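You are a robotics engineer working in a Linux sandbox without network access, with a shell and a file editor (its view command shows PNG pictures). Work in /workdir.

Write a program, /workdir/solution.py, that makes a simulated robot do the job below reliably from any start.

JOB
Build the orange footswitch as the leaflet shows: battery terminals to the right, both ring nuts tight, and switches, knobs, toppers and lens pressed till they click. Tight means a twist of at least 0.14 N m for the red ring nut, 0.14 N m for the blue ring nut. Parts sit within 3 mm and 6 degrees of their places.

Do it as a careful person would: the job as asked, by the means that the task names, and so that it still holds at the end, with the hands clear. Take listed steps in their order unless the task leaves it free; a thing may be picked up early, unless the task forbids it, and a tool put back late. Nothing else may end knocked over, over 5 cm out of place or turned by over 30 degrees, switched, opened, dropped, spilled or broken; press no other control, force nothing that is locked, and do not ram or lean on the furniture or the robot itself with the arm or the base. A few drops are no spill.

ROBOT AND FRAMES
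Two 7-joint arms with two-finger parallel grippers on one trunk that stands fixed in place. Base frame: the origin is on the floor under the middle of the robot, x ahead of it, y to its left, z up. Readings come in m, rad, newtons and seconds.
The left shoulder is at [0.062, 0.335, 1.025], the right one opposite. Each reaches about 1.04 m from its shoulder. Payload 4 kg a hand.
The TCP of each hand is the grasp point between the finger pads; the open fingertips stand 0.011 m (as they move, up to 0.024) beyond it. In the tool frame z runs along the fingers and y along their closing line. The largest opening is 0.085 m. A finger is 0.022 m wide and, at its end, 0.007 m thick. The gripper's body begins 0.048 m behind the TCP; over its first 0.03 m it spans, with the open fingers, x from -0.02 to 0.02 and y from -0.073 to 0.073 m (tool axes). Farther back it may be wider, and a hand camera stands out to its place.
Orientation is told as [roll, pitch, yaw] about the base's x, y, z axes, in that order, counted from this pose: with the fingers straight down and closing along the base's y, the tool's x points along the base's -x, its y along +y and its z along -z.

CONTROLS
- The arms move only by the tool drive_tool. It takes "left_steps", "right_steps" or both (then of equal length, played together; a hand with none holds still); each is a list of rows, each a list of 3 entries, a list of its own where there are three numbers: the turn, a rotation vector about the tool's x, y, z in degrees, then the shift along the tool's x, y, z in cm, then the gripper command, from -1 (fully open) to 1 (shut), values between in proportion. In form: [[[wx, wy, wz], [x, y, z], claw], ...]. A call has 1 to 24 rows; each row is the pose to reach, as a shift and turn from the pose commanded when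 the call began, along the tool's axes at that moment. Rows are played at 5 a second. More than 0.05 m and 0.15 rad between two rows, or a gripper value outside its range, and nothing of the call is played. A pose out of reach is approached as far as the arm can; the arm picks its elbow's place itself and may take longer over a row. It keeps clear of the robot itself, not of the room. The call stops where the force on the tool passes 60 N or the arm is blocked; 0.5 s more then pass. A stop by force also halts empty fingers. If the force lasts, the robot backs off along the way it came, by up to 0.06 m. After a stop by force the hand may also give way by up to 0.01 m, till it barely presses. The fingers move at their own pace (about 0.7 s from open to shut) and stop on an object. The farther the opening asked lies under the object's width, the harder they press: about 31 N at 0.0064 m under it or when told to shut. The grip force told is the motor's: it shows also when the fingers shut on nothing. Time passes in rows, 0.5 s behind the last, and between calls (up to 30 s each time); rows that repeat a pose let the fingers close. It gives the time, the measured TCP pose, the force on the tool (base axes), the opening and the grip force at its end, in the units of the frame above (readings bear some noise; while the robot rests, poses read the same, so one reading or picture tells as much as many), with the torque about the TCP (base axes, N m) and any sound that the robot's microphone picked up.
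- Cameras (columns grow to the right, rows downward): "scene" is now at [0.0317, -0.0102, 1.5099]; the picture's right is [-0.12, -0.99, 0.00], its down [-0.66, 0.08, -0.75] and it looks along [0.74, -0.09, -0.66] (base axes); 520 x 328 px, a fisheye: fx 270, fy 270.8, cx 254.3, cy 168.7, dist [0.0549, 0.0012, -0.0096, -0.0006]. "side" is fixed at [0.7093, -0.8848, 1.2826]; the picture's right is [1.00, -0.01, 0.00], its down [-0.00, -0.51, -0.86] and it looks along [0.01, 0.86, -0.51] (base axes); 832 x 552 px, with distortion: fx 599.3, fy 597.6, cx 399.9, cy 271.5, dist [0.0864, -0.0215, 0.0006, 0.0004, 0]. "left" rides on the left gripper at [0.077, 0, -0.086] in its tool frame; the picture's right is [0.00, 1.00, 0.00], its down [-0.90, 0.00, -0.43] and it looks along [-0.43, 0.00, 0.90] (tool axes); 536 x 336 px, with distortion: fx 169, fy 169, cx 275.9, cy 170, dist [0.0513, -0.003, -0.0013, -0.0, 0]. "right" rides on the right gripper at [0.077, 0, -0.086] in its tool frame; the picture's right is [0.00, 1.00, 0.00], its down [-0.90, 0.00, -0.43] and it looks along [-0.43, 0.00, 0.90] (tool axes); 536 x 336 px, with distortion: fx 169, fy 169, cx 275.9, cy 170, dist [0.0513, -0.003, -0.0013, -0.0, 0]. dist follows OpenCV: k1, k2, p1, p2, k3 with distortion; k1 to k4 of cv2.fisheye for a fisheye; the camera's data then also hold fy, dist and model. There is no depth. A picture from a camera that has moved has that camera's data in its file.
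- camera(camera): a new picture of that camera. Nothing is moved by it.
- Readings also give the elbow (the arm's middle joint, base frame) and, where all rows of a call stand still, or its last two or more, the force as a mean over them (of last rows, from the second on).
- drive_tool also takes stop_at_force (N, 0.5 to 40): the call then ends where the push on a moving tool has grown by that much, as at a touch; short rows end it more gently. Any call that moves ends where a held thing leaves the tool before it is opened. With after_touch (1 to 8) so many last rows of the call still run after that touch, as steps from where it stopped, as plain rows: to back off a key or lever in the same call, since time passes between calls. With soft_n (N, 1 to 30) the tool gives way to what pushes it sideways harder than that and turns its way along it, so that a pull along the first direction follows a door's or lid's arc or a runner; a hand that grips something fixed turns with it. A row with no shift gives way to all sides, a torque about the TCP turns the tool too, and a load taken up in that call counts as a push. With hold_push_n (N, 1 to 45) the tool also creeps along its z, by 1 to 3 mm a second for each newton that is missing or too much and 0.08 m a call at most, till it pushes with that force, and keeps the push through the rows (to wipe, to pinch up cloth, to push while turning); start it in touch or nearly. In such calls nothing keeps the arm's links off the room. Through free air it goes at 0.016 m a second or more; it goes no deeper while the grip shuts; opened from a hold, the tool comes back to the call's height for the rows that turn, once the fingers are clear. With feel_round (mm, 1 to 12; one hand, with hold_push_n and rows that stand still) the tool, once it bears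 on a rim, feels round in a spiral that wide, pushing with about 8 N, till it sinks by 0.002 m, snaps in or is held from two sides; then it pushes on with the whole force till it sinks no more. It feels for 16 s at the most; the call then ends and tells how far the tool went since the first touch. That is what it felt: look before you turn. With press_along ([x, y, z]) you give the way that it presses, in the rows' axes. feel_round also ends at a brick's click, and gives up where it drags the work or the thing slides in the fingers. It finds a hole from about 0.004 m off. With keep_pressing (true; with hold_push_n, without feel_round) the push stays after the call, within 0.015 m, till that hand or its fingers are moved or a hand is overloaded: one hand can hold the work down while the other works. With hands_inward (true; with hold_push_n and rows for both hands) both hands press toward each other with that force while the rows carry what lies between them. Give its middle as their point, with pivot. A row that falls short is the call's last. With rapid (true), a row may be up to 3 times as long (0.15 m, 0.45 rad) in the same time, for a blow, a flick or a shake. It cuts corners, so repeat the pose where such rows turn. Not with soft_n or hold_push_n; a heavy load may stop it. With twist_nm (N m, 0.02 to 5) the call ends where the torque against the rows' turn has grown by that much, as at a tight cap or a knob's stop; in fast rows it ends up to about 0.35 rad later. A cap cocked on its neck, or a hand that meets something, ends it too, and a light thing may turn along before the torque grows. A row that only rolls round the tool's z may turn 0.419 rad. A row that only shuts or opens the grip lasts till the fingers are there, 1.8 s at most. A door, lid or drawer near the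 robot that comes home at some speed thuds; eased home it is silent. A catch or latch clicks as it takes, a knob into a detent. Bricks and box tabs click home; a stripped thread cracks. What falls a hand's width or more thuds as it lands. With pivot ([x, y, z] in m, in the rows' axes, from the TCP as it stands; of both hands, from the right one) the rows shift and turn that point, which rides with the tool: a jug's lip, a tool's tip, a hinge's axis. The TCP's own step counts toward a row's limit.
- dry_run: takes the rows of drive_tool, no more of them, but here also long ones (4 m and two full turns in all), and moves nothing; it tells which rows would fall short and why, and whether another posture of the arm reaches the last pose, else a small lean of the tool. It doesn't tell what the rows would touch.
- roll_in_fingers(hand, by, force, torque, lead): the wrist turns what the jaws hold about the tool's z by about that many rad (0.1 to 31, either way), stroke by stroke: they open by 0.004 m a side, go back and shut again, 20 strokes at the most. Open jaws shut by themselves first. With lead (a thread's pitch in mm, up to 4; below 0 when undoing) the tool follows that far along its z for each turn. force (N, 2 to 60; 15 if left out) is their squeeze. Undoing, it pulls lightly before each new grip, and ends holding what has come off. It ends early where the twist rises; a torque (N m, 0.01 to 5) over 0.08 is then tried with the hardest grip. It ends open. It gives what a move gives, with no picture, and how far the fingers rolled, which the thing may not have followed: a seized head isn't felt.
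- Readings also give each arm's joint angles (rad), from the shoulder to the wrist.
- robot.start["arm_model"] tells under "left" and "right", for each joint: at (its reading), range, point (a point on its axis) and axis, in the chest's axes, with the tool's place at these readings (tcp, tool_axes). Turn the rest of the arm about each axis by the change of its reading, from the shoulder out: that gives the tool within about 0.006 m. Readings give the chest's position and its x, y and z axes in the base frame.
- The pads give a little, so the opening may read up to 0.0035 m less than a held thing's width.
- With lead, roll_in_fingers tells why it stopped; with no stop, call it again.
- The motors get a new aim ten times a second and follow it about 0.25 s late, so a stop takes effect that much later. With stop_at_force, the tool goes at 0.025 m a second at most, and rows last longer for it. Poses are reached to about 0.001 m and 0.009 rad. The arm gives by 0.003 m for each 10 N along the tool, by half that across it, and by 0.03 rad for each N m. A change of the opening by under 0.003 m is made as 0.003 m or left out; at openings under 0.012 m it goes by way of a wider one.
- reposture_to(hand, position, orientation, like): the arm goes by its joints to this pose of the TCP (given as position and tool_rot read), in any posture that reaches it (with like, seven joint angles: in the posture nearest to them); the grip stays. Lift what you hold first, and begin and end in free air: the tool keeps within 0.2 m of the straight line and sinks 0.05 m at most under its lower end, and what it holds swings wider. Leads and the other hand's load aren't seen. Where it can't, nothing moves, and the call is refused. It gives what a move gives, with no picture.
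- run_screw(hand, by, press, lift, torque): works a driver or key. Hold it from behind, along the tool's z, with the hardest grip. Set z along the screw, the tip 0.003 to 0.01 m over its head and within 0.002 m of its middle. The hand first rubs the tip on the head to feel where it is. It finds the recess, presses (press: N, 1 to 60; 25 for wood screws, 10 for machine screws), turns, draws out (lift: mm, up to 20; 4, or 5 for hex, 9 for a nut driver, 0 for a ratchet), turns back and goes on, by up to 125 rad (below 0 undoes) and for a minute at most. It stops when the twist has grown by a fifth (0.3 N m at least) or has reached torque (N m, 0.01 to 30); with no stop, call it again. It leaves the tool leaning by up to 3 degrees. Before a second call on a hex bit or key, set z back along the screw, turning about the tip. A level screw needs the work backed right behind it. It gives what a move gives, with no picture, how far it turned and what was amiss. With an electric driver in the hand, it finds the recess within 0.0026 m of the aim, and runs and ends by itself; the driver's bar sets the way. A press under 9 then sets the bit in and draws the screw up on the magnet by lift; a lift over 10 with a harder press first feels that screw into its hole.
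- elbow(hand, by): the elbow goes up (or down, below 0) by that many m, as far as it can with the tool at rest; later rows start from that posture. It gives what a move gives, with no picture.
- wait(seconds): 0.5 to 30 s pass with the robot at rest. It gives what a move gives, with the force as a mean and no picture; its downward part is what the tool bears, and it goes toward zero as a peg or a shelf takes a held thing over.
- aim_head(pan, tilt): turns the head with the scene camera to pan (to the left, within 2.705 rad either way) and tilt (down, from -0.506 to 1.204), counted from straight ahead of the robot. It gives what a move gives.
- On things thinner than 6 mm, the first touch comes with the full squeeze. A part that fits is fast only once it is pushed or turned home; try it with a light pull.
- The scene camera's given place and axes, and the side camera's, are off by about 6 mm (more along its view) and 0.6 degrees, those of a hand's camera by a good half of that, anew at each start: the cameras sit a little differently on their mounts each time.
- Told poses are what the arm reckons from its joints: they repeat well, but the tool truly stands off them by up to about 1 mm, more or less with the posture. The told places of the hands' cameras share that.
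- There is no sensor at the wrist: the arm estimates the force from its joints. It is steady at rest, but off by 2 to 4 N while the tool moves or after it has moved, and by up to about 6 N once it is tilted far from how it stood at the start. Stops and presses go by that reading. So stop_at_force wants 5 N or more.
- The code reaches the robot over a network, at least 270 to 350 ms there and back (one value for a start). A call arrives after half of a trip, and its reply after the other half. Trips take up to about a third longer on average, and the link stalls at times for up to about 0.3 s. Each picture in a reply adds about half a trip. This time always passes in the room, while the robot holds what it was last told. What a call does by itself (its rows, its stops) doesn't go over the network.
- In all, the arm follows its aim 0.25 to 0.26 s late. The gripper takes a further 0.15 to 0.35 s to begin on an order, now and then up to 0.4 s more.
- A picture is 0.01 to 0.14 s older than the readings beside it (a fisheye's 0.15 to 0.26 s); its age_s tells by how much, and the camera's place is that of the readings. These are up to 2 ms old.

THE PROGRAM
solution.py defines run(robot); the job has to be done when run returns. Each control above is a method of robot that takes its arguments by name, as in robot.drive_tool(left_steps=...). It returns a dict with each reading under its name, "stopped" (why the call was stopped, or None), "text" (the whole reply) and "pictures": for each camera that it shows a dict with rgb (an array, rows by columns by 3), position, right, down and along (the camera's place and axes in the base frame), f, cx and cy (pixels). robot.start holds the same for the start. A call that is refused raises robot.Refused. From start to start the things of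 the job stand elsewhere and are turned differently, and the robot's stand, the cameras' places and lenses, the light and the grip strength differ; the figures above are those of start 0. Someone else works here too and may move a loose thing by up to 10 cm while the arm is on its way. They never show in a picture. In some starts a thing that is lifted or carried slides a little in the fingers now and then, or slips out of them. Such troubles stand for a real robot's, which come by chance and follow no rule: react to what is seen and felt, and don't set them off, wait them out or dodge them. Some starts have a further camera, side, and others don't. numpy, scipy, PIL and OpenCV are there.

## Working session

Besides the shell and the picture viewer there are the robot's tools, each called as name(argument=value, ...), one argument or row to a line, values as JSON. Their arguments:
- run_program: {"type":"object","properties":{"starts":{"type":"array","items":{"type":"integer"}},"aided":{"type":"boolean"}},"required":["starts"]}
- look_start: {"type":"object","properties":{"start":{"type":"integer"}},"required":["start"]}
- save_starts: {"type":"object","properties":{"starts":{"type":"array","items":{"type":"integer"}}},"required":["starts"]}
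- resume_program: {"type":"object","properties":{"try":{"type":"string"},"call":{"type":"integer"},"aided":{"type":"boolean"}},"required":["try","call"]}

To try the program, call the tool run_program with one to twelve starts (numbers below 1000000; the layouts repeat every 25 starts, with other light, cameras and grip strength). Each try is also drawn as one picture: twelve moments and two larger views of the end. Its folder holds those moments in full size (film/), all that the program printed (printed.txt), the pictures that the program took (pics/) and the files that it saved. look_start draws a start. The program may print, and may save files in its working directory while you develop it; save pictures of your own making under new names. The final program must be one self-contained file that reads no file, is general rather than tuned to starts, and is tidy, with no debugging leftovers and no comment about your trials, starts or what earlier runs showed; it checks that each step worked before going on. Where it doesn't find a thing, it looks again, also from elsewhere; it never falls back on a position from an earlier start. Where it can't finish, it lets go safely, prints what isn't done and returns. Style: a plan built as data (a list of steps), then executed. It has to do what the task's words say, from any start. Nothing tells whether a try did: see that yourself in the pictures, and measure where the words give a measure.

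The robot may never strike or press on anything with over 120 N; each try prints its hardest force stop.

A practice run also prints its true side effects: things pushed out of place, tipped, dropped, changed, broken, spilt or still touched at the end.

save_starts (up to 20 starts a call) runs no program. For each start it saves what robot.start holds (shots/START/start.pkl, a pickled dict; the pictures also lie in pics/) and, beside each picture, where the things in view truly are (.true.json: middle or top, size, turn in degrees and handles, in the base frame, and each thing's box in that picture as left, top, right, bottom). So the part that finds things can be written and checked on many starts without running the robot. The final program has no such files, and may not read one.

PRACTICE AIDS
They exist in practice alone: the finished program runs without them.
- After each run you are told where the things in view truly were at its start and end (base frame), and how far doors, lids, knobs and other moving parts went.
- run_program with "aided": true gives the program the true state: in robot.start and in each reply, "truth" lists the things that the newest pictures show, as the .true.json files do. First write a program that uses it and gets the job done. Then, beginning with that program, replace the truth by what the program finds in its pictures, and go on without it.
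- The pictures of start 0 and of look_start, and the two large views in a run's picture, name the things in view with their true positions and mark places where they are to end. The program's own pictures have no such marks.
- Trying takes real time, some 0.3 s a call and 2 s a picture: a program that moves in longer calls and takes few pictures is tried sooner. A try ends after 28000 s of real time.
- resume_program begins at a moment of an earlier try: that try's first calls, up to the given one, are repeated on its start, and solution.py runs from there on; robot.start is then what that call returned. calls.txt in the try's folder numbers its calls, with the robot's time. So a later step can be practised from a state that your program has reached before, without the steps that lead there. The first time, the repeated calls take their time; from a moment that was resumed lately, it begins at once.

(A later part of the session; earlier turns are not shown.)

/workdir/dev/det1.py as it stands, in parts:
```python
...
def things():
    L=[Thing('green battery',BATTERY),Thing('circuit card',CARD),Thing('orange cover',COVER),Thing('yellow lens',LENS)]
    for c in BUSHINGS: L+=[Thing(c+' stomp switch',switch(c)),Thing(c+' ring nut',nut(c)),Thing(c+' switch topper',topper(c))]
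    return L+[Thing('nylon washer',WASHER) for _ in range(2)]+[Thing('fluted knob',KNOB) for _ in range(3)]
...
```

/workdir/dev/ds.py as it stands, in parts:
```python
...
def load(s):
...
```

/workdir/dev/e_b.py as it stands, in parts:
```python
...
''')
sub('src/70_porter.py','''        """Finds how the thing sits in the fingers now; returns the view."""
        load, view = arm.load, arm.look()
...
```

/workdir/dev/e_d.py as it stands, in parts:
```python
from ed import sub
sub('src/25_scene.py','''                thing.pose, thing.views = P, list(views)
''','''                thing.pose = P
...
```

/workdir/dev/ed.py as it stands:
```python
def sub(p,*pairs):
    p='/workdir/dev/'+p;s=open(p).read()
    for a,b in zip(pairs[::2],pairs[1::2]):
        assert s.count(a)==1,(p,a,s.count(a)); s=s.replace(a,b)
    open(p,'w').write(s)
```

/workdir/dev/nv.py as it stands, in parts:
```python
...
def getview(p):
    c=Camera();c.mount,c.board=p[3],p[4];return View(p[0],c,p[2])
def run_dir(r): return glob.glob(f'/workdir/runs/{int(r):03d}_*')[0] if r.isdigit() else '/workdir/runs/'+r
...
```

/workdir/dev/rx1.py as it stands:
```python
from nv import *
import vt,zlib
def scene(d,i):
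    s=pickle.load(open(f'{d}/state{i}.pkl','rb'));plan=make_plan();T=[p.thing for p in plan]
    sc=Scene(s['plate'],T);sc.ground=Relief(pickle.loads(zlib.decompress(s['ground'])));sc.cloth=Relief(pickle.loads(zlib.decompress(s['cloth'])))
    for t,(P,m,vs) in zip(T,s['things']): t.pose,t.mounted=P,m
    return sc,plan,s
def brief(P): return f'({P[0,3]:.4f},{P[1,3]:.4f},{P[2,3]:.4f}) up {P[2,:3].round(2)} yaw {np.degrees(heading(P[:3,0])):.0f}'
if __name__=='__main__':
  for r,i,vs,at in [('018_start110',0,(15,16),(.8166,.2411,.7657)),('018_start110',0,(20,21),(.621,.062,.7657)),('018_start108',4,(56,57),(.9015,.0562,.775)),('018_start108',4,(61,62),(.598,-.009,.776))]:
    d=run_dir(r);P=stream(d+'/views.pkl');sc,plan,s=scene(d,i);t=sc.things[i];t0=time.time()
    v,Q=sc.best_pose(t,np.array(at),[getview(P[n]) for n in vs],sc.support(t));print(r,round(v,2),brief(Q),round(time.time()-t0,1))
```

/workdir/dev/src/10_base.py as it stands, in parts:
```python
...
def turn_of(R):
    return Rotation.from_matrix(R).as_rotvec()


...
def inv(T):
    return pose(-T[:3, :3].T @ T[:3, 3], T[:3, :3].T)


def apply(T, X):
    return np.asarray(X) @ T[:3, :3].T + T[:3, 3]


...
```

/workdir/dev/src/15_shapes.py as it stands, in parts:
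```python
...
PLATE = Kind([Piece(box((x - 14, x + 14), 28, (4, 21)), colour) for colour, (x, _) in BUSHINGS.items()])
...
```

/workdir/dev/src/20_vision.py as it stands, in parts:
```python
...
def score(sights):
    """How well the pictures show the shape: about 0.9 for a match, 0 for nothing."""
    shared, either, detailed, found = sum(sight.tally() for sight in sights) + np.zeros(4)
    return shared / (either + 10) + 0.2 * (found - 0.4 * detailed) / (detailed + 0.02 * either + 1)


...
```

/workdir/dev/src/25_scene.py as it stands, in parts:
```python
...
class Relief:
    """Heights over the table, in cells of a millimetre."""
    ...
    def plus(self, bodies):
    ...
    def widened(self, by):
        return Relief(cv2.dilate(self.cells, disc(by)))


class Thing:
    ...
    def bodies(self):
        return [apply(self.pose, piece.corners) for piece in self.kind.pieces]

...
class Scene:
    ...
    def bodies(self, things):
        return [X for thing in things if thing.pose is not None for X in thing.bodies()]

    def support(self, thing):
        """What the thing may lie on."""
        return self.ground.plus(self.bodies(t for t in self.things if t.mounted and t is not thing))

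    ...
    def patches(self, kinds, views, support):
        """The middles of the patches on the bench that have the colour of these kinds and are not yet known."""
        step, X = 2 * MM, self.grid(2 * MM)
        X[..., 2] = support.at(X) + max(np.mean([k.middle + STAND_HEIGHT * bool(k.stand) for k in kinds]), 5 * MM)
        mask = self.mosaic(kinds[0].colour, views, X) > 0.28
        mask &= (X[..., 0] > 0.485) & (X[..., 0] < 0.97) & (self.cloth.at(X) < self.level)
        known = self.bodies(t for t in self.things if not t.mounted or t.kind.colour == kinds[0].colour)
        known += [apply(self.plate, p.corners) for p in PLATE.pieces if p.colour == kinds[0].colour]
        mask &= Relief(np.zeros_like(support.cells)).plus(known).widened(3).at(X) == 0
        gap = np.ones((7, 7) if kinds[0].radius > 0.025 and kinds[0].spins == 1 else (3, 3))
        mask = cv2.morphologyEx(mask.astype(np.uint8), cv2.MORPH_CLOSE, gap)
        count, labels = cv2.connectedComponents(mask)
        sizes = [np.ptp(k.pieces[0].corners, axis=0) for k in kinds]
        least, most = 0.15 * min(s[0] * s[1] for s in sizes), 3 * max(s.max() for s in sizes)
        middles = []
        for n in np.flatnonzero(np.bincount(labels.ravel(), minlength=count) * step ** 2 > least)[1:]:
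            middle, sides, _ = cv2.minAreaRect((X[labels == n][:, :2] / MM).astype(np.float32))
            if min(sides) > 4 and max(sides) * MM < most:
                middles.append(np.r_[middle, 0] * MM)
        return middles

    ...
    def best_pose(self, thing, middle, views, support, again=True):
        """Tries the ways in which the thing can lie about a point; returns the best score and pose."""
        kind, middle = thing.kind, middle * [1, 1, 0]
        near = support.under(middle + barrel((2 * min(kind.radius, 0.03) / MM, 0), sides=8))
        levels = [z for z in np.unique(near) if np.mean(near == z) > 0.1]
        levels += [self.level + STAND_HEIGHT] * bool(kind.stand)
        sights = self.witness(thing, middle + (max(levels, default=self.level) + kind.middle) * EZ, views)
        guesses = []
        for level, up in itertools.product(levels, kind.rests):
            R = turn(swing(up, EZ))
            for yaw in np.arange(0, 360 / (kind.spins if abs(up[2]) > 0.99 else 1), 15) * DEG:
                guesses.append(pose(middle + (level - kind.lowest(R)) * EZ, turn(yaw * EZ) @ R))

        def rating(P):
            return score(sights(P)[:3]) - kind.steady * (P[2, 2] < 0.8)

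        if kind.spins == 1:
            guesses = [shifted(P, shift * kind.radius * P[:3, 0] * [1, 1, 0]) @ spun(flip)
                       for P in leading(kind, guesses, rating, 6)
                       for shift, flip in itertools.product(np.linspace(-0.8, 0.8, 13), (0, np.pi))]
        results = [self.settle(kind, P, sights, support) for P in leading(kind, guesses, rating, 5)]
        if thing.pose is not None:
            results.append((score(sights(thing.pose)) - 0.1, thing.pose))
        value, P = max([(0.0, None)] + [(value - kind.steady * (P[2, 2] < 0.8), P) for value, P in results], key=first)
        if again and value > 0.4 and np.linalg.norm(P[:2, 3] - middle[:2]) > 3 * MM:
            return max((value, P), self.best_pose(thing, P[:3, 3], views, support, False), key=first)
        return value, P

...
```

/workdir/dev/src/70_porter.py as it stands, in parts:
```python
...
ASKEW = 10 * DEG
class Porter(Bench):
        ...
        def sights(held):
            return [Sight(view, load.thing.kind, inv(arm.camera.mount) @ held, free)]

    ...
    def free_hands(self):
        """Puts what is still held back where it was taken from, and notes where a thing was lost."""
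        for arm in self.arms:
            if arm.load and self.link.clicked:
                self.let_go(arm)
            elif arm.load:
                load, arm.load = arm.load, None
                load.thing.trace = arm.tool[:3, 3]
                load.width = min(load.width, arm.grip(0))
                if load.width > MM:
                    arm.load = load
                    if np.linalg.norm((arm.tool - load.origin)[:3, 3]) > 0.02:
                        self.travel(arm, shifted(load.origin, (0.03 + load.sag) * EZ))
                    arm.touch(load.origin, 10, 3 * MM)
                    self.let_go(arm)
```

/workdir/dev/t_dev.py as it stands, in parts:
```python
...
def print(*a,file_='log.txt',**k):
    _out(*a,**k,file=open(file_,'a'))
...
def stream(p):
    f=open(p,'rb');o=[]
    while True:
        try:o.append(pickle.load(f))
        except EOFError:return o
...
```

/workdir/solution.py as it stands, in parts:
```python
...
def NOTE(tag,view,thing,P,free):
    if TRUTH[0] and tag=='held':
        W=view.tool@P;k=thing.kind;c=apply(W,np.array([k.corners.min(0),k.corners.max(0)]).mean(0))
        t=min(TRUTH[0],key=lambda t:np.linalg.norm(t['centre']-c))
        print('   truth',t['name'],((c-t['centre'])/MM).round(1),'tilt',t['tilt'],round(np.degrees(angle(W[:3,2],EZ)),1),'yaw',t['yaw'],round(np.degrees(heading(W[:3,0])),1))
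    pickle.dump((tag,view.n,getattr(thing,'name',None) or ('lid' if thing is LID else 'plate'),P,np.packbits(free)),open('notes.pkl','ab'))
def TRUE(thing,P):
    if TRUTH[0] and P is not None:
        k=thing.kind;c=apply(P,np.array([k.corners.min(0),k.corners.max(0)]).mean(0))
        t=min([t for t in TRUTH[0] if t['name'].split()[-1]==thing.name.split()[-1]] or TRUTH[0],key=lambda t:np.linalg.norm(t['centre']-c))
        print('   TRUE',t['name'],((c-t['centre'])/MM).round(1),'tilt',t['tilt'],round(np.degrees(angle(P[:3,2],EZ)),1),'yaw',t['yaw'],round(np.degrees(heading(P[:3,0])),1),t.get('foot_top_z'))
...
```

```bash
cd /workdir/dev; cat > e1.py <<'E'
from ed import sub
sub('src/25_scene.py',
'''        def rating(P):
            return score(sights(P)[:3]) - kind.steady * (P[2, 2] < 0.8)
''','''        others = self.tops(t for t in self.things if not t.mounted and t is not thing)

        def doubt(P):
            X = apply(P, kind.skin)
            return kind.steady * (P[2, 2] < 0.8) + 0.06 * (np.mean(others.at(X) > X[:, 2]) > 0.03)

        def rating(P):
            return score(sights(P)[:3]) - doubt(P)
''',
'''[(value - kind.steady * (P[2, 2] < 0.8), P) for value, P in results]''','''[(value - doubt(P), P) for value, P in results]''',
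'''    def support(self, thing):
''','''    def tops(self, things):
        return Relief(np.zeros_like(self.ground.cells)).plus(self.bodies(things))

    def support(self, thing):
''',
'''        known = self.bodies(t for t in self.things if not t.mounted or t.kind.colour == kinds[0].colour)
        known += [apply(self.plate, p.corners) for p in PLATE.pieces if p.colour == kinds[0].colour]
        mask &= Relief(np.zeros_like(support.cells)).plus(known).widened(3).at(X) == 0
''','''        known = self.tops(t for t in self.things if not t.mounted or t.kind.colour == kinds[0].colour)
        known = known.plus(apply(self.plate, p.corners) for p in PLATE.pieces if p.colour == kinds[0].colour)
        mask &= known.widened(3).at(X) == 0
''')
sub('src/70_porter.py',
'''                    if np.linalg.norm((arm.tool - load.origin)[:3, 3]) > 0.02:
''','''                    way = inv(arm.tool) @ load.origin
                    if np.linalg.norm(way[:3, 3]) > 0.02 or np.linalg.norm(turn_of(way[:3, :3])) > ASKEW:
''')
E
python3 e1.py; cat vt.py | head -30; cat build.py; cat > t8021b.py <<'E'
from rx1 import *
d=run_dir('028_start8021');P=stream(d+'/views.pkl');sc,plan,s=scene(d,2);t=sc.things[2]
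views=[getview(P[n]) for n in (46,47)];sup=sc.support(t)
t.pose=None
for at in [(.5973,.0289,.768),(.597,.033,.768),(.595,.025,.768)]:
  t0=time.time();v,Q=sc.best_pose(t,np.array(at),views,sup);print(round(v,2),brief(Q),round(time.time()-t0,1))
E
python3 t8021b.py; python3 rx1.py
```

```text
import pickle,numpy as np,glob,sys,time
for f in sorted(glob.glob('/workdir/dev/src/*.py')): exec(compile(open(f).read(),f,'exec'))
np.set_printoptions(precision=2,suppress=True,linewidth=200)
from mont import mont
def tile(s,size=200,reach=2,txt=None):
    w,zoom,labels=s.draw();lo=np.array([w[1].start,w[0].start]);hi=np.array([w[1].stop,w[0].stop])
    c=(lo+hi)/2;r=max(hi-lo)/2+3;lo=c-r;sc=size/(2*r)
    M=np.array([[sc,0,-lo[0]*sc],[0,sc,-lo[1]*sc]])
    rgb=s.view.rgb*np.where(s.free,1,0.6)[...,None].astype(np.float32)
    im=(np.clip(cv2.warpAffine(rgb,M,(size,size),flags=cv2.INTER_CUBIC),0,1)**0.8*255).astype(np.uint8)
    for p in s.kind.pieces:
        if p.colour in('busy','recess',None): cv2.polylines(im,[cv2.convexHull(((s.pixels(p.corners)-lo)*sc).astype(np.int32))],True,(0,255,255),1)
    for col,P,uv,n in s.borders():
        for q in uv: cv2.circle(im,tuple(np.round((q-lo)*sc).astype(int).tolist()),1,(0,255,0),-1)
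    for q in s.match(reach)[0][:,3:5]: cv2.circle(im,tuple(np.round((q-lo)*sc).astype(int).tolist()),0,(255,0,255),-1)
    if txt: cv2.putText(im,txt,(2,12),0,.4,(0,0,0),1)
    return im
def rect(v,o,a,b,ra,rb,sc=6,grid=10,gam=0.75):
    """picture on the plane o + a*s + b*t (mm ranges), b upward"""
    s=np.arange(ra[0],ra[1],1/sc);t=np.arange(rb[1],rb[0],-1/sc);S,T=np.meshgrid(s,t)
    uv=v.project(np.array(o)+(S[...,None]*np.array(a)+T[...,None]*np.array(b))*MM).astype(np.float32)
    im=(np.clip(cv2.remap(v.rgb,uv[...,0],uv[...,1],cv2.INTER_CUBIC),0,1)**gam*255).astype(np.uint8);g=im.copy()
    for k in range(int(np.ceil(ra[0]/grid))*grid,int(ra[1]),grid):
        x=int((k-ra[0])*sc);cv2.line(g,(x,0),(x,len(t)),(0,255,255),1);cv2.putText(im,str(k),(x+1,10),0,.35,(0,0,0),1);cv2.putText(g,str(k),(x+1,10),0,.35,(0,0,0),1)
    for k in range(int(np.ceil(rb[0]/grid))*grid,int(rb[1]),grid):
        y=int((rb[1]-k)*sc);cv2.line(g,(0,y),(len(s),y),(0,255,255),1);cv2.putText(im,str(k),(1,y-1),0,.35,(0,0,0),1);cv2.putText(g,str(k),(1,y-1),0,.35,(0,0,0),1)
    return cv2.addWeighted(im,.6,g,.4,0)
import sys,glob
files=sorted(glob.glob('/workdir/dev/src/*.py'))
upto=sys.argv[1] if len(sys.argv)>1 else '99'
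s=''.join(open(f).read() for f in files if f.split('/')[-1][:2]<=upto)
if len(sys.argv)<=2: s=''.join(l for l in s.splitlines(True) if not l.rstrip().endswith('#DBG'))
for e in sys.argv[2:]: s+='\n'+open(e).read()
open('/workdir/solution.py','w').write(s)
0.82 (0.5974,0.0289,0.7680) up [1. 0. 0.] yaw 91 0.2
0.82 (0.5974,0.0289,0.7680) up [1. 0. 0.] yaw 91 0.3
0.82 (0.5974,0.0289,0.7680) up [1. 0. 0.] yaw 91 0.3
018_start110 0.91 (0.8065,0.2324,0.7657) up [ 0. -0.  1.] yaw -138 1.1
018_start110 0.89 (0.6214,0.0739,0.7657) up [0. 0. 1.] yaw 89 0.6
018_start108 0.87 (0.8666,0.0058,0.7726) up [-0.07  0.07  1.  ] yaw 48 1.6
018_start108 0.87 (0.5951,-0.0765,0.7766) up [-0.  0.  1.] yaw 89 1.2
```

```bash
cd /workdir/dev; python3 build.py; python3 lint.py; wc -l ../solution.py; grep -c "DBG\|NOTE(\|TRUE(\|truth" ../solution.py; grep -n "print(" ../solution.py; cp ../solution.py old/solution_029.py
```

```text
undefined set()
once []
attrs stored only set()
long []
blank [] [16]
1907 ../solution.py
0
1883:                print(f"Setback with the {step.thing.name}: {setback}")
1895:                print(f"Setback while withdrawing: {setback}")
1905:        print("Not done:", ", ".join(f"{step.action} the {step.thing.name}" for step in plan))
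1907:        print("The footswitch is built.")
```

run_program(
  starts=[9012,9013,9014,9015,9016,9017,9018,9019,9020,9021,9022,9023],
)

```text
start 9012: the program ran to its end; ended at 1462 s after 555 calls; force stops 0; side effects: none; picture: runs/029_start9012/film.png
truly, at the start (base frame, m): green battery middle [0.772, 0.347, 0.765], turned 143.0 degrees; nylon washer middle [0.786, -0.24, 0.766], turned -90.0 degrees; nylon washer middle [0.786, -0.32, 0.766], turned -90.0 degrees; circuit card middle [0.681, 0.16, 0.781], turned -90.0 degrees; orange cover middle [0.863, 0.109, 0.77], turned 85.0 degrees; red stomp switch middle [0.679, 0.319, 0.767], turned 34.0 degrees; red ring nut middle [0.66, -0.235, 0.761], turned -27.0 degrees; red switch topper middle [0.603, -0.164, 0.763], turned -148.0 degrees; blue stomp switch middle [0.644, 0.357, 0.761], turned 88.0 degrees; blue ring nut middle [0.667, -0.292, 0.761], turned -97.0 degrees; blue switch topper middle [0.595, -0.305, 0.763], turned -152.0 degrees; fluted knob middle [0.776, -0.39, 0.766], turned 176.0 degrees; fluted knob middle [0.741, -0.41, 0.766], turned -90.0 degrees; fluted knob middle [0.708, -0.394, 0.766], turned -171.0 degrees; yellow lens middle [0.622, -0.364, 0.763], turned -70.0 degrees; folded teal t-shirt middle [0.707, -0.632, 0.774], turned -89.0 degrees
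truly, at the end (base frame, m): green battery middle [0.697, -0.049, 0.769], turned -90.0 degrees; nylon washer middle [0.696, 0.018, 0.801], turned -97.0 degrees; nylon washer middle [0.696, -0.118, 0.801], turned -59.0 degrees; circuit card middle [0.696, -0.05, 0.797], turned -91.0 degrees; orange cover middle [0.696, -0.05, 0.78], turned -90.0 degrees; red stomp switch middle [0.697, 0.018, 0.798], turned 90.0 degrees; red ring nut middle [0.697, 0.018, 0.807], turned -7.0 degrees; red switch topper middle [0.697, 0.018, 0.821], turned -144.0 degrees; blue stomp switch middle [0.696, -0.118, 0.798], turned 0.0 degrees; blue ring nut middle [0.696, -0.118, 0.807], turned -91.0 degrees; blue switch topper middle [0.696, -0.118, 0.821], turned -132.0 degrees; fluted knob middle [0.704, -0.078, 0.81], turned -130.0 degrees; fluted knob middle [0.705, -0.022, 0.81], turned -27.0 degrees; fluted knob middle [0.704, -0.05, 0.81], turned 150.0 degrees; yellow lens middle [0.681, -0.05, 0.807], turned 6.0 degrees; teal t-shirt middle [0.683, 0.492, 0.788], its own corners (two of the hem, then the upper outer ends) [[0.692, 0.398, 0.748], [0.664, 0.502, 0.747], [0.813, 0.412, 0.757], [0.624, 0.423, 0.746]], the middle of its top edge [0.716, 0.602, 0.75], 12% lying open
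The footswitch is built.

start 9013: the program ran to its end; ended at 1404 s after 533 calls; force stops 0; side effects: none; picture: runs/029_start9013/film.png
truly, at the start (base frame, m): green battery middle [0.772, 0.333, 0.765], turned 162.0 degrees; nylon washer middle [0.786, -0.24, 0.766], turned -90.0 degrees; nylon washer middle [0.786, -0.32, 0.766], turned -90.0 degrees; circuit card middle [0.681, 0.16, 0.781], turned -90.0 degrees; orange cover middle [0.842, -0.004, 0.775], turned 125.0 degrees; red stomp switch middle [0.721, 0.31, 0.782], turned -90.0 degrees; red ring nut middle [0.69, -0.246, 0.761], turned -174.0 degrees; red switch topper middle [0.673, -0.198, 0.763], turned 26.0 degrees; blue stomp switch middle [0.665, 0.34, 0.767], turned 146.0 degrees; blue ring nut middle [0.693, -0.331, 0.761], turned 29.0 degrees; blue switch topper middle [0.575, -0.309, 0.763], turned 73.0 degrees; fluted knob middle [0.792, -0.364, 0.766], turned 92.0 degrees; fluted knob middle [0.734, -0.393, 0.766], turned 152.0 degrees; fluted knob middle [0.64, -0.414, 0.766], turned -10.0 degrees; yellow lens middle [0.611, -0.377, 0.763], turned 59.0 degrees; footswitch plate middle [0.696, -0.05, 0.772], turned -90.0 degrees
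truly, at the end (base frame, m): green battery middle [0.697, -0.05, 0.769], turned -90.0 degrees; nylon washer middle [0.696, -0.118, 0.801], turned -65.0 degrees; nylon washer middle [0.697, 0.018, 0.801], turned -63.0 degrees; circuit card middle [0.697, -0.05, 0.797], turned -90.0 degrees; orange cover middle [0.696, -0.05, 0.78], turned -90.0 degrees; red stomp switch middle [0.697, 0.018, 0.798], turned -90.0 degrees; red ring nut middle [0.697, 0.018, 0.807], turned -157.0 degrees; red switch topper middle [0.697, 0.018, 0.821], turned 42.0 degrees; blue stomp switch middle [0.697, -0.118, 0.798], turned 0.0 degrees; blue ring nut middle [0.697, -0.118, 0.807], turned 53.0 degrees; blue switch topper middle [0.697, -0.118, 0.821], turned 100.0 degrees; fluted knob middle [0.705, -0.078, 0.81], turned -179.0 degrees; fluted knob middle [0.705, -0.022, 0.81], turned -177.0 degrees; fluted knob middle [0.705, -0.05, 0.81], turned -50.0 degrees; yellow lens middle [0.682, -0.05, 0.807], turned 97.0 degrees; teal t-shirt middle [0.684, 0.491, 0.789], its own corners (two of the hem, then the upper outer ends) [[0.692, 0.398, 0.748], [0.665, 0.502, 0.747], [0.813, 0.411, 0.757], [0.624, 0.422, 0.746]], the middle of its top edge [0.716, 0.602, 0.75], 12% lying open
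The footswitch is built.

start 9014: the program ran to its end; ended at 1684 s after 665 calls; force stops 0; side effects: none; picture: runs/029_start9014/film.png
truly, at the start (base frame, m): green battery middle [0.786, 0.255, 0.765], turned -90.0 degrees; nylon washer middle [0.786, -0.29, 0.766], turned -90.0 degrees; nylon washer middle [0.786, -0.37, 0.766], turned -90.0 degrees; circuit card middle [0.681, 0.11, 0.781], turned -90.0 degrees; orange cover middle [0.839, -0.008, 0.774], turned -85.0 degrees; red stomp switch middle [0.747, 0.318, 0.76], turned 90.0 degrees; red ring nut middle [0.698, -0.251, 0.761], turned -7.0 degrees; red switch topper middle [0.626, -0.334, 0.763], turned -170.0 degrees; blue stomp switch middle [0.616, 0.272, 0.767], turned -134.0 degrees; blue ring nut middle [0.733, -0.366, 0.761], turned 110.0 degrees; blue switch topper middle [0.605, -0.39, 0.763], turned 49.0 degrees; fluted knob middle [0.84, -0.509, 0.754], turned -88.0 degrees; fluted knob middle [0.703, -0.419, 0.766], turned 41.0 degrees; fluted knob middle [0.682, -0.475, 0.766], turned 87.0 degrees; yellow lens middle [0.661, -0.422, 0.763], turned 98.0 degrees; footswitch plate middle [0.696, -0.1, 0.772], turned -90.0 degrees
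truly, at the end (base frame, m): green battery middle [0.697, -0.1, 0.769], turned -90.0 degrees; nylon washer middle [0.696, -0.169, 0.801], turned -67.0 degrees; nylon washer middle [0.697, -0.033, 0.801], turned -54.0 degrees; circuit card middle [0.697, -0.1, 0.797], turned -90.0 degrees; orange cover middle [0.696, -0.1, 0.78], turned -91.0 degrees; red stomp switch middle [0.697, -0.033, 0.798], turned 180.0 degrees; red ring nut middle [0.697, -0.033, 0.807], turned 6.0 degrees; red switch topper middle [0.697, -0.033, 0.821], turned -154.0 degrees; blue stomp switch middle [0.696, -0.169, 0.798], turned 0.0 degrees; blue ring nut middle [0.696, -0.169, 0.807], turned 128.0 degrees; blue switch topper middle [0.696, -0.169, 0.821], turned 67.0 degrees; fluted knob middle [0.705, -0.072, 0.81], turned 132.0 degrees; fluted knob middle [0.705, -0.1, 0.81], turned -46.0 degrees; fluted knob middle [0.705, -0.128, 0.81], turned 120.0 degrees; yellow lens middle [0.682, -0.1, 0.807], turned 151.0 degrees; teal t-shirt middle [0.684, 0.441, 0.789], its own corners (two of the hem, then the upper outer ends) [[0.692, 0.348, 0.748], [0.665, 0.452, 0.747], [0.813, 0.361, 0.757], [0.624, 0.372, 0.746]], the middle of its top edge [0.716, 0.552, 0.75], 12% lying open
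The footswitch is built.

start 9015: the program ran to its end; ended at 1547 s after 600 calls; force stops 0; side effects: none; picture: runs/029_start9015/film.png
truly, at the start (base frame, m): green battery middle [0.758, 0.283, 0.765], turned -162.0 degrees; nylon washer middle [0.786, -0.29, 0.766], turned -90.0 degrees; nylon washer middle [0.786, -0.37, 0.766], turned -90.0 degrees; circuit card middle [0.681, 0.11, 0.781], turned -90.0 degrees; orange cover middle [0.84, 0.0, 0.774], turned 100.0 degrees; red stomp switch middle [0.668, 0.317, 0.755], turned 157.0 degrees; red ring nut middle [0.718, -0.275, 0.761], turned 55.0 degrees; red switch topper middle [0.64, -0.243, 0.763], turned -32.0 degrees; blue stomp switch middle [0.611, 0.23, 0.767], turned -42.0 degrees; blue ring nut middle [0.735, -0.338, 0.761], turned -176.0 degrees; blue switch topper middle [0.604, -0.35, 0.763], turned -92.0 degrees; fluted knob middle [0.803, -0.448, 0.766], turned 69.0 degrees; fluted knob middle [0.749, -0.429, 0.766], turned -157.0 degrees; fluted knob middle [0.697, -0.426, 0.766], turned -125.0 degrees; yellow lens middle [0.652, -0.487, 0.763], turned 26.0 degrees; footswitch plate middle [0.696, -0.1, 0.772], turned -90.0 degrees
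truly, at the end (base frame, m): green battery middle [0.697, -0.1, 0.769], turned -90.0 degrees; nylon washer middle [0.696, -0.169, 0.801], turned -83.0 degrees; nylon washer middle [0.696, -0.033, 0.801], turned -73.0 degrees; circuit card middle [0.696, -0.1, 0.797], turned -90.0 degrees; orange cover middle [0.696, -0.101, 0.78], turned -90.0 degrees; red stomp switch middle [0.696, -0.033, 0.798], turned 180.0 degrees; red ring nut middle [0.696, -0.033, 0.807], turned 69.0 degrees; red switch topper middle [0.696, -0.033, 0.821], turned -25.0 degrees; blue stomp switch middle [0.696, -0.169, 0.798], turned 0.0 degrees; blue ring nut middle [0.696, -0.169, 0.807], turned -174.0 degrees; blue switch topper middle [0.696, -0.169, 0.821], turned -67.0 degrees; fluted knob middle [0.704, -0.128, 0.81], turned 39.0 degrees; fluted knob middle [0.704, -0.072, 0.81], turned -148.0 degrees; fluted knob middle [0.704, -0.1, 0.81], turned 154.0 degrees; yellow lens middle [0.681, -0.101, 0.807], turned 75.0 degrees; teal t-shirt middle [0.683, 0.441, 0.788], its own corners (two of the hem, then the upper outer ends) [[0.694, 0.347, 0.748], [0.664, 0.452, 0.747], [0.813, 0.361, 0.757], [0.624, 0.372, 0.746]], the middle of its top edge [0.716, 0.552, 0.75], 12% lying open
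Setback with the red ring nut: the red ring nut slipped in the fingers
The footswitch is built.

start 9016: the program ran to its end; ended at 1445 s after 560 calls; force stops 0; side effects: none; picture: runs/029_start9016/film.png
truly, at the start (base frame, m): green battery middle [0.786, 0.305, 0.765], turned -90.0 degrees; nylon washer middle [0.786, -0.24, 0.766], turned -90.0 degrees; nylon washer middle [0.786, -0.32, 0.766], turned -90.0 degrees; circuit card middle [0.681, 0.16, 0.781], turned -90.0 degrees; orange cover middle [0.856, 0.192, 0.774], turned -35.0 degrees; red stomp switch middle [0.737, 0.343, 0.767], turned 106.0 degrees; red ring nut middle [0.73, -0.289, 0.761], turned 70.0 degrees; red switch topper middle [0.597, -0.202, 0.763], turned -160.0 degrees; blue stomp switch middle [0.572, 0.364, 0.759], turned 160.0 degrees; blue ring nut middle [0.677, -0.356, 0.761], turned 29.0 degrees; blue switch topper middle [0.553, -0.355, 0.763], turned 157.0 degrees; fluted knob middle [0.796, -0.41, 0.766], turned -90.0 degrees; fluted knob middle [0.745, -0.4, 0.766], turned -83.0 degrees; fluted knob middle [0.686, -0.41, 0.766], turned -90.0 degrees; yellow lens middle [0.623, -0.384, 0.763], turned -176.0 degrees; footswitch plate middle [0.696, -0.05, 0.772], turned -90.0 degrees
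truly, at the end (base frame, m): green battery middle [0.698, -0.05, 0.769], turned -90.0 degrees; nylon washer middle [0.696, 0.017, 0.801], turned -66.0 degrees; nylon washer middle [0.696, -0.119, 0.801], turned -8.0 degrees; circuit card middle [0.697, -0.051, 0.797], turned -90.0 degrees; orange cover middle [0.697, -0.052, 0.78], turned -90.0 degrees; red stomp switch middle [0.697, 0.017, 0.798], turned 89.0 degrees; red ring nut middle [0.697, 0.017, 0.807], turned 98.0 degrees; red switch topper middle [0.697, 0.017, 0.821], turned -140.0 degrees; blue stomp switch middle [0.697, -0.119, 0.798], turned 180.0 degrees; blue ring nut middle [0.697, -0.119, 0.807], turned 53.0 degrees; blue switch topper middle [0.697, -0.119, 0.821], turned -17.0 degrees; fluted knob middle [0.705, -0.051, 0.81], turned 23.0 degrees; fluted knob middle [0.706, -0.023, 0.81], turned -80.0 degrees; fluted knob middle [0.705, -0.079, 0.81], turned -115.0 degrees; yellow lens middle [0.682, -0.051, 0.807], turned 80.0 degrees; teal t-shirt middle [0.684, 0.491, 0.788], its own corners (two of the hem, then the upper outer ends) [[0.692, 0.398, 0.748], [0.665, 0.502, 0.747], [0.813, 0.411, 0.757], [0.624, 0.422, 0.746]], the middle of its top edge [0.716, 0.602, 0.75], 12% lying open
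The footswitch is built.

start 9017: the program ran to its end; ended at 1366 s after 519 calls; force stops 0; side effects: none; picture: runs/029_start9017/film.png
truly, at the start (base frame, m): green battery middle [0.786, 0.305, 0.765], turned -90.0 degrees; nylon washer middle [0.786, -0.24, 0.766], turned -90.0 degrees; nylon washer middle [0.786, -0.32, 0.766], turned -90.0 degrees; circuit card middle [0.681, 0.16, 0.781], turned -90.0 degrees; orange cover middle [0.871, 0.17, 0.772], turned 135.0 degrees; red stomp switch middle [0.721, 0.31, 0.782], turned -90.0 degrees; red ring nut middle [0.744, -0.197, 0.761], turned 143.0 degrees; red switch topper middle [0.591, -0.256, 0.763], turned 162.0 degrees; blue stomp switch middle [0.681, 0.344, 0.767], turned 126.0 degrees; blue ring nut middle [0.673, -0.363, 0.761], turned 136.0 degrees; blue switch topper middle [0.587, -0.308, 0.763], turned 156.0 degrees; fluted knob middle [0.796, -0.41, 0.766], turned -90.0 degrees; fluted knob middle [0.741, -0.41, 0.766], turned -90.0 degrees; fluted knob middle [0.686, -0.41, 0.766], turned -90.0 degrees; yellow lens middle [0.56, -0.386, 0.763], turned 133.0 degrees; footswitch plate middle [0.696, -0.05, 0.772], turned -90.0 degrees
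truly, at the end (base frame, m): green battery middle [0.697, -0.049, 0.769], turned -90.0 degrees; nylon washer middle [0.697, -0.118, 0.801], turned -64.0 degrees; nylon washer middle [0.697, 0.018, 0.801], turned -51.0 degrees; circuit card middle [0.697, -0.05, 0.797], turned -90.0 degrees; orange cover middle [0.697, -0.05, 0.78], turned -90.0 degrees; red stomp switch middle [0.697, 0.018, 0.798], turned -90.0 degrees; red ring nut middle [0.697, 0.018, 0.807], turned 157.0 degrees; red switch topper middle [0.697, 0.018, 0.821], turned 169.0 degrees; blue stomp switch middle [0.697, -0.118, 0.798], turned 0.0 degrees; blue ring nut middle [0.697, -0.118, 0.807], turned 157.0 degrees; blue switch topper middle [0.697, -0.118, 0.821], turned 163.0 degrees; fluted knob middle [0.706, -0.022, 0.81], turned -30.0 degrees; fluted knob middle [0.705, -0.05, 0.81], turned -113.0 degrees; fluted knob middle [0.705, -0.078, 0.81], turned -55.0 degrees; yellow lens middle [0.682, -0.05, 0.807], turned 157.0 degrees; teal t-shirt middle [0.684, 0.491, 0.789], its own corners (two of the hem, then the upper outer ends) [[0.692, 0.398, 0.748], [0.665, 0.502, 0.747], [0.813, 0.411, 0.757], [0.624, 0.422, 0.746]], the middle of its top edge [0.716, 0.602, 0.75], 12% lying open
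The footswitch is built.

start 9018: the program ran to its end; ended at 1515 s after 581 calls; force stops 0; side effects: none; picture: runs/029_start9018/film.png
truly, at the start (base frame, m): green battery middle [0.804, 0.33, 0.765], turned -126.0 degrees; nylon washer middle [0.786, -0.24, 0.766], turned -90.0 degrees; nylon washer middle [0.786, -0.32, 0.766], turned -90.0 degrees; circuit card middle [0.681, 0.16, 0.781], turned -90.0 degrees; orange cover middle [0.848, 0.021, 0.773], turned -108.0 degrees; red stomp switch middle [0.654, 0.302, 0.767], turned -180.0 degrees; red ring nut middle [0.736, -0.273, 0.761], turned -33.0 degrees; red switch topper middle [0.586, -0.205, 0.763], turned -15.0 degrees; blue stomp switch middle [0.574, 0.247, 0.767], turned 120.0 degrees; blue ring nut middle [0.721, -0.32, 0.761], turned -90.0 degrees; blue switch topper middle [0.676, -0.298, 0.763], turned -28.0 degrees; fluted knob middle [0.759, -0.375, 0.766], turned 37.0 degrees; fluted knob middle [0.715, -0.405, 0.766], turned -39.0 degrees; fluted knob middle [0.572, -0.374, 0.766], turned -127.0 degrees; yellow lens middle [0.532, -0.405, 0.751], turned 119.0 degrees
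truly, at the end (base frame, m): green battery middle [0.697, -0.05, 0.769], turned -90.0 degrees; nylon washer middle [0.697, -0.118, 0.801], turned -62.0 degrees; nylon washer middle [0.697, 0.018, 0.801], turned -51.0 degrees; circuit card middle [0.697, -0.05, 0.797], turned -91.0 degrees; orange cover middle [0.697, -0.05, 0.78], turned -90.0 degrees; red stomp switch middle [0.697, 0.018, 0.798], turned 90.0 degrees; red ring nut middle [0.697, 0.018, 0.807], turned -19.0 degrees; red switch topper middle [0.697, 0.018, 0.821], turned 0.0 degrees; blue stomp switch middle [0.697, -0.118, 0.798], turned 0.0 degrees; blue ring nut middle [0.697, -0.118, 0.807], turned -76.0 degrees; blue switch topper middle [0.697, -0.118, 0.821], turned -10.0 degrees; fluted knob middle [0.705, -0.023, 0.81], turned 56.0 degrees; fluted knob middle [0.705, -0.078, 0.81], turned -3.0 degrees; fluted knob middle [0.705, -0.05, 0.81], turned 163.0 degrees; yellow lens middle [0.682, -0.05, 0.807], turned 42.0 degrees; teal t-shirt middle [0.684, 0.491, 0.789], its own corners (two of the hem, then the upper outer ends) [[0.692, 0.398, 0.748], [0.665, 0.502, 0.747], [0.813, 0.411, 0.757], [0.624, 0.422, 0.746]], the middle of its top edge [0.716, 0.602, 0.75], 12% lying open
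The footswitch is built.

start 9019: the program ran to its end; ended at 1677 s after 655 calls; force stops 0; side effects: none; picture: runs/029_start9019/film.png
truly, at the start (base frame, m): green battery middle [0.769, 0.346, 0.765], turned 114.0 degrees; nylon washer middle [0.786, -0.24, 0.766], turned -90.0 degrees; nylon washer middle [0.786, -0.32, 0.766], turned -90.0 degrees; circuit card middle [0.681, 0.16, 0.781], turned -90.0 degrees; orange cover middle [0.86, 0.147, 0.764], turned -90.0 degrees; red stomp switch middle [0.64, 0.348, 0.767], turned 107.0 degrees; red ring nut middle [0.7, -0.235, 0.761], turned -173.0 degrees; red switch topper middle [0.612, -0.259, 0.763], turned -165.0 degrees; blue stomp switch middle [0.583, 0.331, 0.767], turned -22.0 degrees; blue ring nut middle [0.716, -0.296, 0.761], turned 122.0 degrees; blue switch topper middle [0.549, -0.291, 0.763], turned -62.0 degrees; fluted knob middle [0.796, -0.372, 0.766], turned 8.0 degrees; fluted knob middle [0.725, -0.359, 0.766], turned -138.0 degrees; fluted knob middle [0.686, -0.41, 0.766], turned -90.0 degrees; yellow lens middle [0.587, -0.355, 0.763], turned -40.0 degrees; footswitch plate middle [0.696, -0.05, 0.772], turned -90.0 degrees
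truly, at the end (base frame, m): green battery middle [0.698, -0.05, 0.769], turned -90.0 degrees; nylon washer middle [0.697, -0.119, 0.801], turned -86.0 degrees; nylon washer middle [0.697, 0.018, 0.801], turned -110.0 degrees; circuit card middle [0.698, -0.051, 0.797], turned -90.0 degrees; orange cover middle [0.697, -0.05, 0.78], turned -90.0 degrees; red stomp switch middle [0.697, 0.018, 0.798], turned 90.0 degrees; red ring nut middle [0.697, 0.018, 0.807], turned -160.0 degrees; red switch topper middle [0.697, 0.018, 0.821], turned -146.0 degrees; blue stomp switch middle [0.697, -0.118, 0.798], turned 0.0 degrees; blue ring nut middle [0.697, -0.118, 0.807], turned 136.0 degrees; blue switch topper middle [0.697, -0.118, 0.821], turned -87.0 degrees; fluted knob middle [0.705, -0.079, 0.81], turned -33.0 degrees; fluted knob middle [0.706, -0.051, 0.81], turned 125.0 degrees; fluted knob middle [0.706, -0.023, 0.81], turned -70.0 degrees; yellow lens middle [0.683, -0.051, 0.807], turned 41.0 degrees; teal t-shirt middle [0.684, 0.491, 0.789], its own corners (two of the hem, then the upper outer ends) [[0.692, 0.398, 0.748], [0.665, 0.502, 0.747], [0.813, 0.411, 0.757], [0.624, 0.422, 0.746]], the middle of its top edge [0.716, 0.602, 0.75], 12% lying open
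Setback with the card: the card slipped in the fingers
Setback with the cover: the cover slipped in the fingers
The footswitch is built.

start 9020: the program ran to its end; ended at 1798 s after 716 calls; force stops 0; side effects: none; picture: runs/029_start9020/film.png
truly, at the start (base frame, m): green battery middle [0.845, 0.303, 0.758], turned 89.0 degrees; nylon washer middle [0.786, -0.24, 0.766], turned -90.0 degrees; nylon washer middle [0.786, -0.32, 0.766], turned -90.0 degrees; circuit card middle [0.681, 0.16, 0.781], turned -90.0 degrees; orange cover middle [0.837, 0.012, 0.775], turned 116.0 degrees; red stomp switch middle [0.793, 0.361, 0.759], turned 147.0 degrees; red ring nut middle [0.721, -0.24, 0.761], turned -90.0 degrees; red switch topper middle [0.507, -0.246, 0.751], turned -28.0 degrees; blue stomp switch middle [0.641, 0.348, 0.767], turned 108.0 degrees; blue ring nut middle [0.73, -0.291, 0.761], turned -139.0 degrees; blue switch topper middle [0.691, -0.373, 0.763], turned 92.0 degrees; fluted knob middle [0.79, -0.396, 0.766], turned 148.0 degrees; fluted knob middle [0.707, -0.421, 0.766], turned 72.0 degrees; fluted knob middle [0.62, -0.389, 0.766], turned -54.0 degrees; yellow lens middle [0.531, -0.34, 0.751], turned -102.0 degrees; folded teal t-shirt middle [0.707, -0.633, 0.774], turned -89.0 degrees
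truly, at the end (base frame, m): green battery middle [0.697, -0.05, 0.769], turned -90.0 degrees; nylon washer middle [0.696, -0.118, 0.801], turned -83.0 degrees; nylon washer middle [0.697, 0.017, 0.801], turned -35.0 degrees; circuit card middle [0.697, -0.051, 0.797], turned -90.0 degrees; orange cover middle [0.697, -0.051, 0.78], turned -90.0 degrees; red stomp switch middle [0.697, 0.017, 0.798], turned 180.0 degrees; red ring nut middle [0.697, 0.017, 0.807], turned -56.0 degrees; red switch topper middle [0.697, 0.017, 0.821], turned -88.0 degrees; blue stomp switch middle [0.696, -0.119, 0.798], turned 0.0 degrees; blue ring nut middle [0.696, -0.119, 0.807], turned -109.0 degrees; blue switch topper middle [0.696, -0.119, 0.821], turned 111.0 degrees; fluted knob middle [0.705, -0.079, 0.81], turned -121.0 degrees; fluted knob middle [0.705, -0.023, 0.81], turned 80.0 degrees; fluted knob middle [0.705, -0.051, 0.81], turned -124.0 degrees; yellow lens middle [0.682, -0.051, 0.807], turned 167.0 degrees; teal t-shirt middle [0.684, 0.491, 0.789], its own corners (two of the hem, then the upper outer ends) [[0.692, 0.398, 0.748], [0.665, 0.502, 0.747], [0.813, 0.411, 0.757], [0.624, 0.422, 0.746]], the middle of its top edge [0.716, 0.602, 0.75], 12% lying open
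The footswitch is built.

start 9021: the program ran to its end; ended at 1523 s after 585 calls; force stops 0; side effects: none; picture: runs/029_start9021/film.png
truly, at the start (base frame, m): green battery middle [0.815, 0.34, 0.765], turned 25.0 degrees; nylon washer middle [0.786, -0.24, 0.766], turned -90.0 degrees; nylon washer middle [0.786, -0.32, 0.766], turned -90.0 degrees; circuit card middle [0.681, 0.16, 0.781], turned -90.0 degrees; orange cover middle [0.6, 0.075, 0.776], turned -93.0 degrees; red stomp switch middle [0.71, 0.373, 0.755], turned 80.0 degrees; red ring nut middle [0.723, -0.186, 0.761], turned -35.0 degrees; red switch topper middle [0.624, -0.246, 0.763], turned -42.0 degrees; blue stomp switch middle [0.583, 0.32, 0.767], turned 7.0 degrees; blue ring nut middle [0.718, -0.279, 0.761], turned -29.0 degrees; blue switch topper middle [0.548, -0.271, 0.763], turned -104.0 degrees; fluted knob middle [0.773, -0.414, 0.766], turned -165.0 degrees; fluted knob middle [0.674, -0.407, 0.766], turned 52.0 degrees; fluted knob middle [0.591, -0.419, 0.766], turned -170.0 degrees; yellow lens middle [0.568, -0.368, 0.763], turned 153.0 degrees; footswitch plate middle [0.696, -0.05, 0.772], turned -90.0 degrees
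truly, at the end (base frame, m): green battery middle [0.697, -0.05, 0.769], turned -90.0 degrees; nylon washer middle [0.697, -0.118, 0.801], turned -83.0 degrees; nylon washer middle [0.697, 0.018, 0.801], turned -85.0 degrees; circuit card middle [0.697, -0.051, 0.797], turned -90.0 degrees; orange cover middle [0.697, -0.05, 0.78], turned -90.0 degrees; red stomp switch middle [0.697, 0.018, 0.798], turned 90.0 degrees; red ring nut middle [0.697, 0.018, 0.807], turned -20.0 degrees; red switch topper middle [0.697, 0.018, 0.821], turned -27.0 degrees; blue stomp switch middle [0.697, -0.118, 0.798], turned 90.0 degrees; blue ring nut middle [0.697, -0.118, 0.807], turned -9.0 degrees; blue switch topper middle [0.697, -0.118, 0.821], turned 114.0 degrees; fluted knob middle [0.705, -0.022, 0.81], turned -163.0 degrees; fluted knob middle [0.705, -0.078, 0.81], turned 71.0 degrees; fluted knob middle [0.705, -0.05, 0.81], turned 72.0 degrees; yellow lens middle [0.682, -0.051, 0.807], turned -117.0 degrees; teal t-shirt middle [0.683, 0.492, 0.788], its own corners (two of the hem, then the upper outer ends) [[0.692, 0.397, 0.748], [0.665, 0.502, 0.747], [0.813, 0.411, 0.757], [0.624, 0.423, 0.746]], the middle of its top edge [0.716, 0.602, 0.75], 12% lying open
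The footswitch is built.

start 9022: the program ran to its end; ended at 2970 s after 1264 calls; force stops 0; side effects: none; picture: runs/029_start9022/film.png
truly, at the start (base frame, m): green battery middle [0.815, 0.301, 0.765], turned -11.0 degrees; nylon washer middle [0.786, -0.24, 0.766], turned -90.0 degrees; nylon washer middle [0.786, -0.32, 0.766], turned -90.0 degrees; circuit card middle [0.681, 0.16, 0.781], turned -90.0 degrees; orange cover middle [0.847, 0.173, 0.772], turned 92.0 degrees; red stomp switch middle [0.739, 0.338, 0.767], turned 31.0 degrees; red ring nut middle [0.677, -0.193, 0.761], turned 31.0 degrees; red switch topper middle [0.563, -0.276, 0.763], turned -171.0 degrees; blue stomp switch middle [0.6, 0.36, 0.761], turned 161.0 degrees; blue ring nut middle [0.604, -0.318, 0.761], turned 127.0 degrees; blue switch topper middle [0.505, -0.348, 0.751], turned -3.0 degrees; fluted knob middle [0.778, -0.36, 0.766], turned 33.0 degrees; fluted knob middle [0.726, -0.36, 0.766], turned -80.0 degrees; fluted knob middle [0.66, -0.368, 0.766], turned 43.0 degrees; yellow lens middle [0.516, -0.377, 0.752], turned -170.0 degrees; footswitch plate middle [0.696, -0.05, 0.772], turned -90.0 degrees
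truly, at the end (base frame, m): green battery middle [0.697, -0.051, 0.769], turned -90.0 degrees; nylon washer middle [0.697, -0.118, 0.801], turned -85.0 degrees; nylon washer middle [0.697, 0.017, 0.801], turned -16.0 degrees; circuit card middle [0.697, -0.052, 0.797], turned -90.0 degrees; orange cover middle [0.697, -0.051, 0.78], turned -90.0 degrees; red stomp switch middle [0.697, 0.017, 0.798], turned -180.0 degrees; red ring nut middle [0.697, 0.017, 0.807], turned 47.0 degrees; red switch topper middle [0.697, 0.017, 0.821], turned -166.0 degrees; blue stomp switch middle [0.697, -0.119, 0.798], turned 90.0 degrees; blue ring nut middle [0.697, -0.119, 0.807], turned 140.0 degrees; blue switch topper middle [0.697, -0.119, 0.821], turned -171.0 degrees; fluted knob middle [0.705, -0.08, 0.81], turned 88.0 degrees; fluted knob middle [0.705, -0.024, 0.81], turned -83.0 degrees; fluted knob middle [0.705, -0.052, 0.81], turned -52.0 degrees; yellow lens middle [0.696, -0.066, 0.806], turned -146.0 degrees; teal t-shirt middle [0.726, 0.5, 0.785], its own corners (two of the hem, then the upper outer ends) [[0.7, 0.393, 0.747], [0.664, 0.5, 0.747], [0.816, 0.417, 0.758], [0.623, 0.417, 0.746]], the middle of its top edge [0.718, 0.604, 0.749], 14% lying open
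Setback with the lens: the lens hasn't clicked
Setback with the lens: no grip fits the lens where it lies
Setback with the lens: no grip fits the lens where it lies
Setback with the lens: no grip fits the lens where it lies
Setback with the lens: no grip fits the lens where it lies
Setback with the lens: the lens isn't to be found
Setback with the lens: no grip fits the lens where it lies
Setback with the lens: no grip fits the lens where it lies
Not done: press the lens

start 9023: the program ran to its end; ended at 1411 s after 523 calls; force stops 0; side effects: none; picture: runs/029_start9023/film.png
truly, at the start (base frame, m): green battery middle [0.772, 0.381, 0.765], turned -3.0 degrees; nylon washer middle [0.786, -0.14, 0.766], turned -90.0 degrees; nylon washer middle [0.786, -0.22, 0.766], turned -90.0 degrees; circuit card middle [0.681, 0.26, 0.781], turned -90.0 degrees; orange cover middle [0.822, 0.199, 0.776], turned -99.0 degrees; red stomp switch middle [0.693, 0.479, 0.755], turned 92.0 degrees; red ring nut middle [0.674, -0.104, 0.761], turned -169.0 degrees; red switch topper middle [0.62, -0.064, 0.763], turned -114.0 degrees; blue stomp switch middle [0.569, 0.39, 0.767], turned -85.0 degrees; blue ring nut middle [0.674, -0.239, 0.761], turned 164.0 degrees; blue switch topper middle [0.598, -0.163, 0.763], turned -39.0 degrees; fluted knob middle [0.8, -0.278, 0.766], turned -103.0 degrees; fluted knob middle [0.722, -0.291, 0.766], turned -48.0 degrees; fluted knob middle [0.592, -0.303, 0.766], turned -49.0 degrees; yellow lens middle [0.557, -0.306, 0.763], turned -90.0 degrees; footswitch plate middle [0.696, 0.05, 0.772], turned -90.0 degrees
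truly, at the end (base frame, m): green battery middle [0.698, 0.051, 0.769], turned -90.0 degrees; nylon washer middle [0.698, 0.119, 0.801], turned -86.0 degrees; nylon washer middle [0.697, -0.017, 0.801], turned -71.0 degrees; circuit card middle [0.697, 0.051, 0.797], turned -90.0 degrees; orange cover middle [0.697, 0.051, 0.78], turned -90.0 degrees; red stomp switch middle [0.697, 0.119, 0.798], turned 180.0 degrees; red ring nut middle [0.697, 0.119, 0.807], turned -157.0 degrees; red switch topper middle [0.697, 0.119, 0.821], turned -104.0 degrees; blue stomp switch middle [0.697, -0.017, 0.798], turned 90.0 degrees; blue ring nut middle [0.697, -0.017, 0.807], turned 179.0 degrees; blue switch topper middle [0.697, -0.017, 0.821], turned -39.0 degrees; fluted knob middle [0.705, 0.051, 0.81], turned -48.0 degrees; fluted knob middle [0.705, 0.023, 0.81], turned 27.0 degrees; fluted knob middle [0.705, 0.079, 0.81], turned 15.0 degrees; yellow lens middle [0.682, 0.051, 0.807], turned -67.0 degrees; teal t-shirt middle [0.684, 0.59, 0.786], its own corners (two of the hem, then the upper outer ends) [[0.694, 0.493, 0.749], [0.664, 0.603, 0.747], [0.813, 0.512, 0.757], [0.624, 0.522, 0.746]], the middle of its top edge [0.716, 0.702, 0.75], 12% lying open
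The footswitch is built.
```

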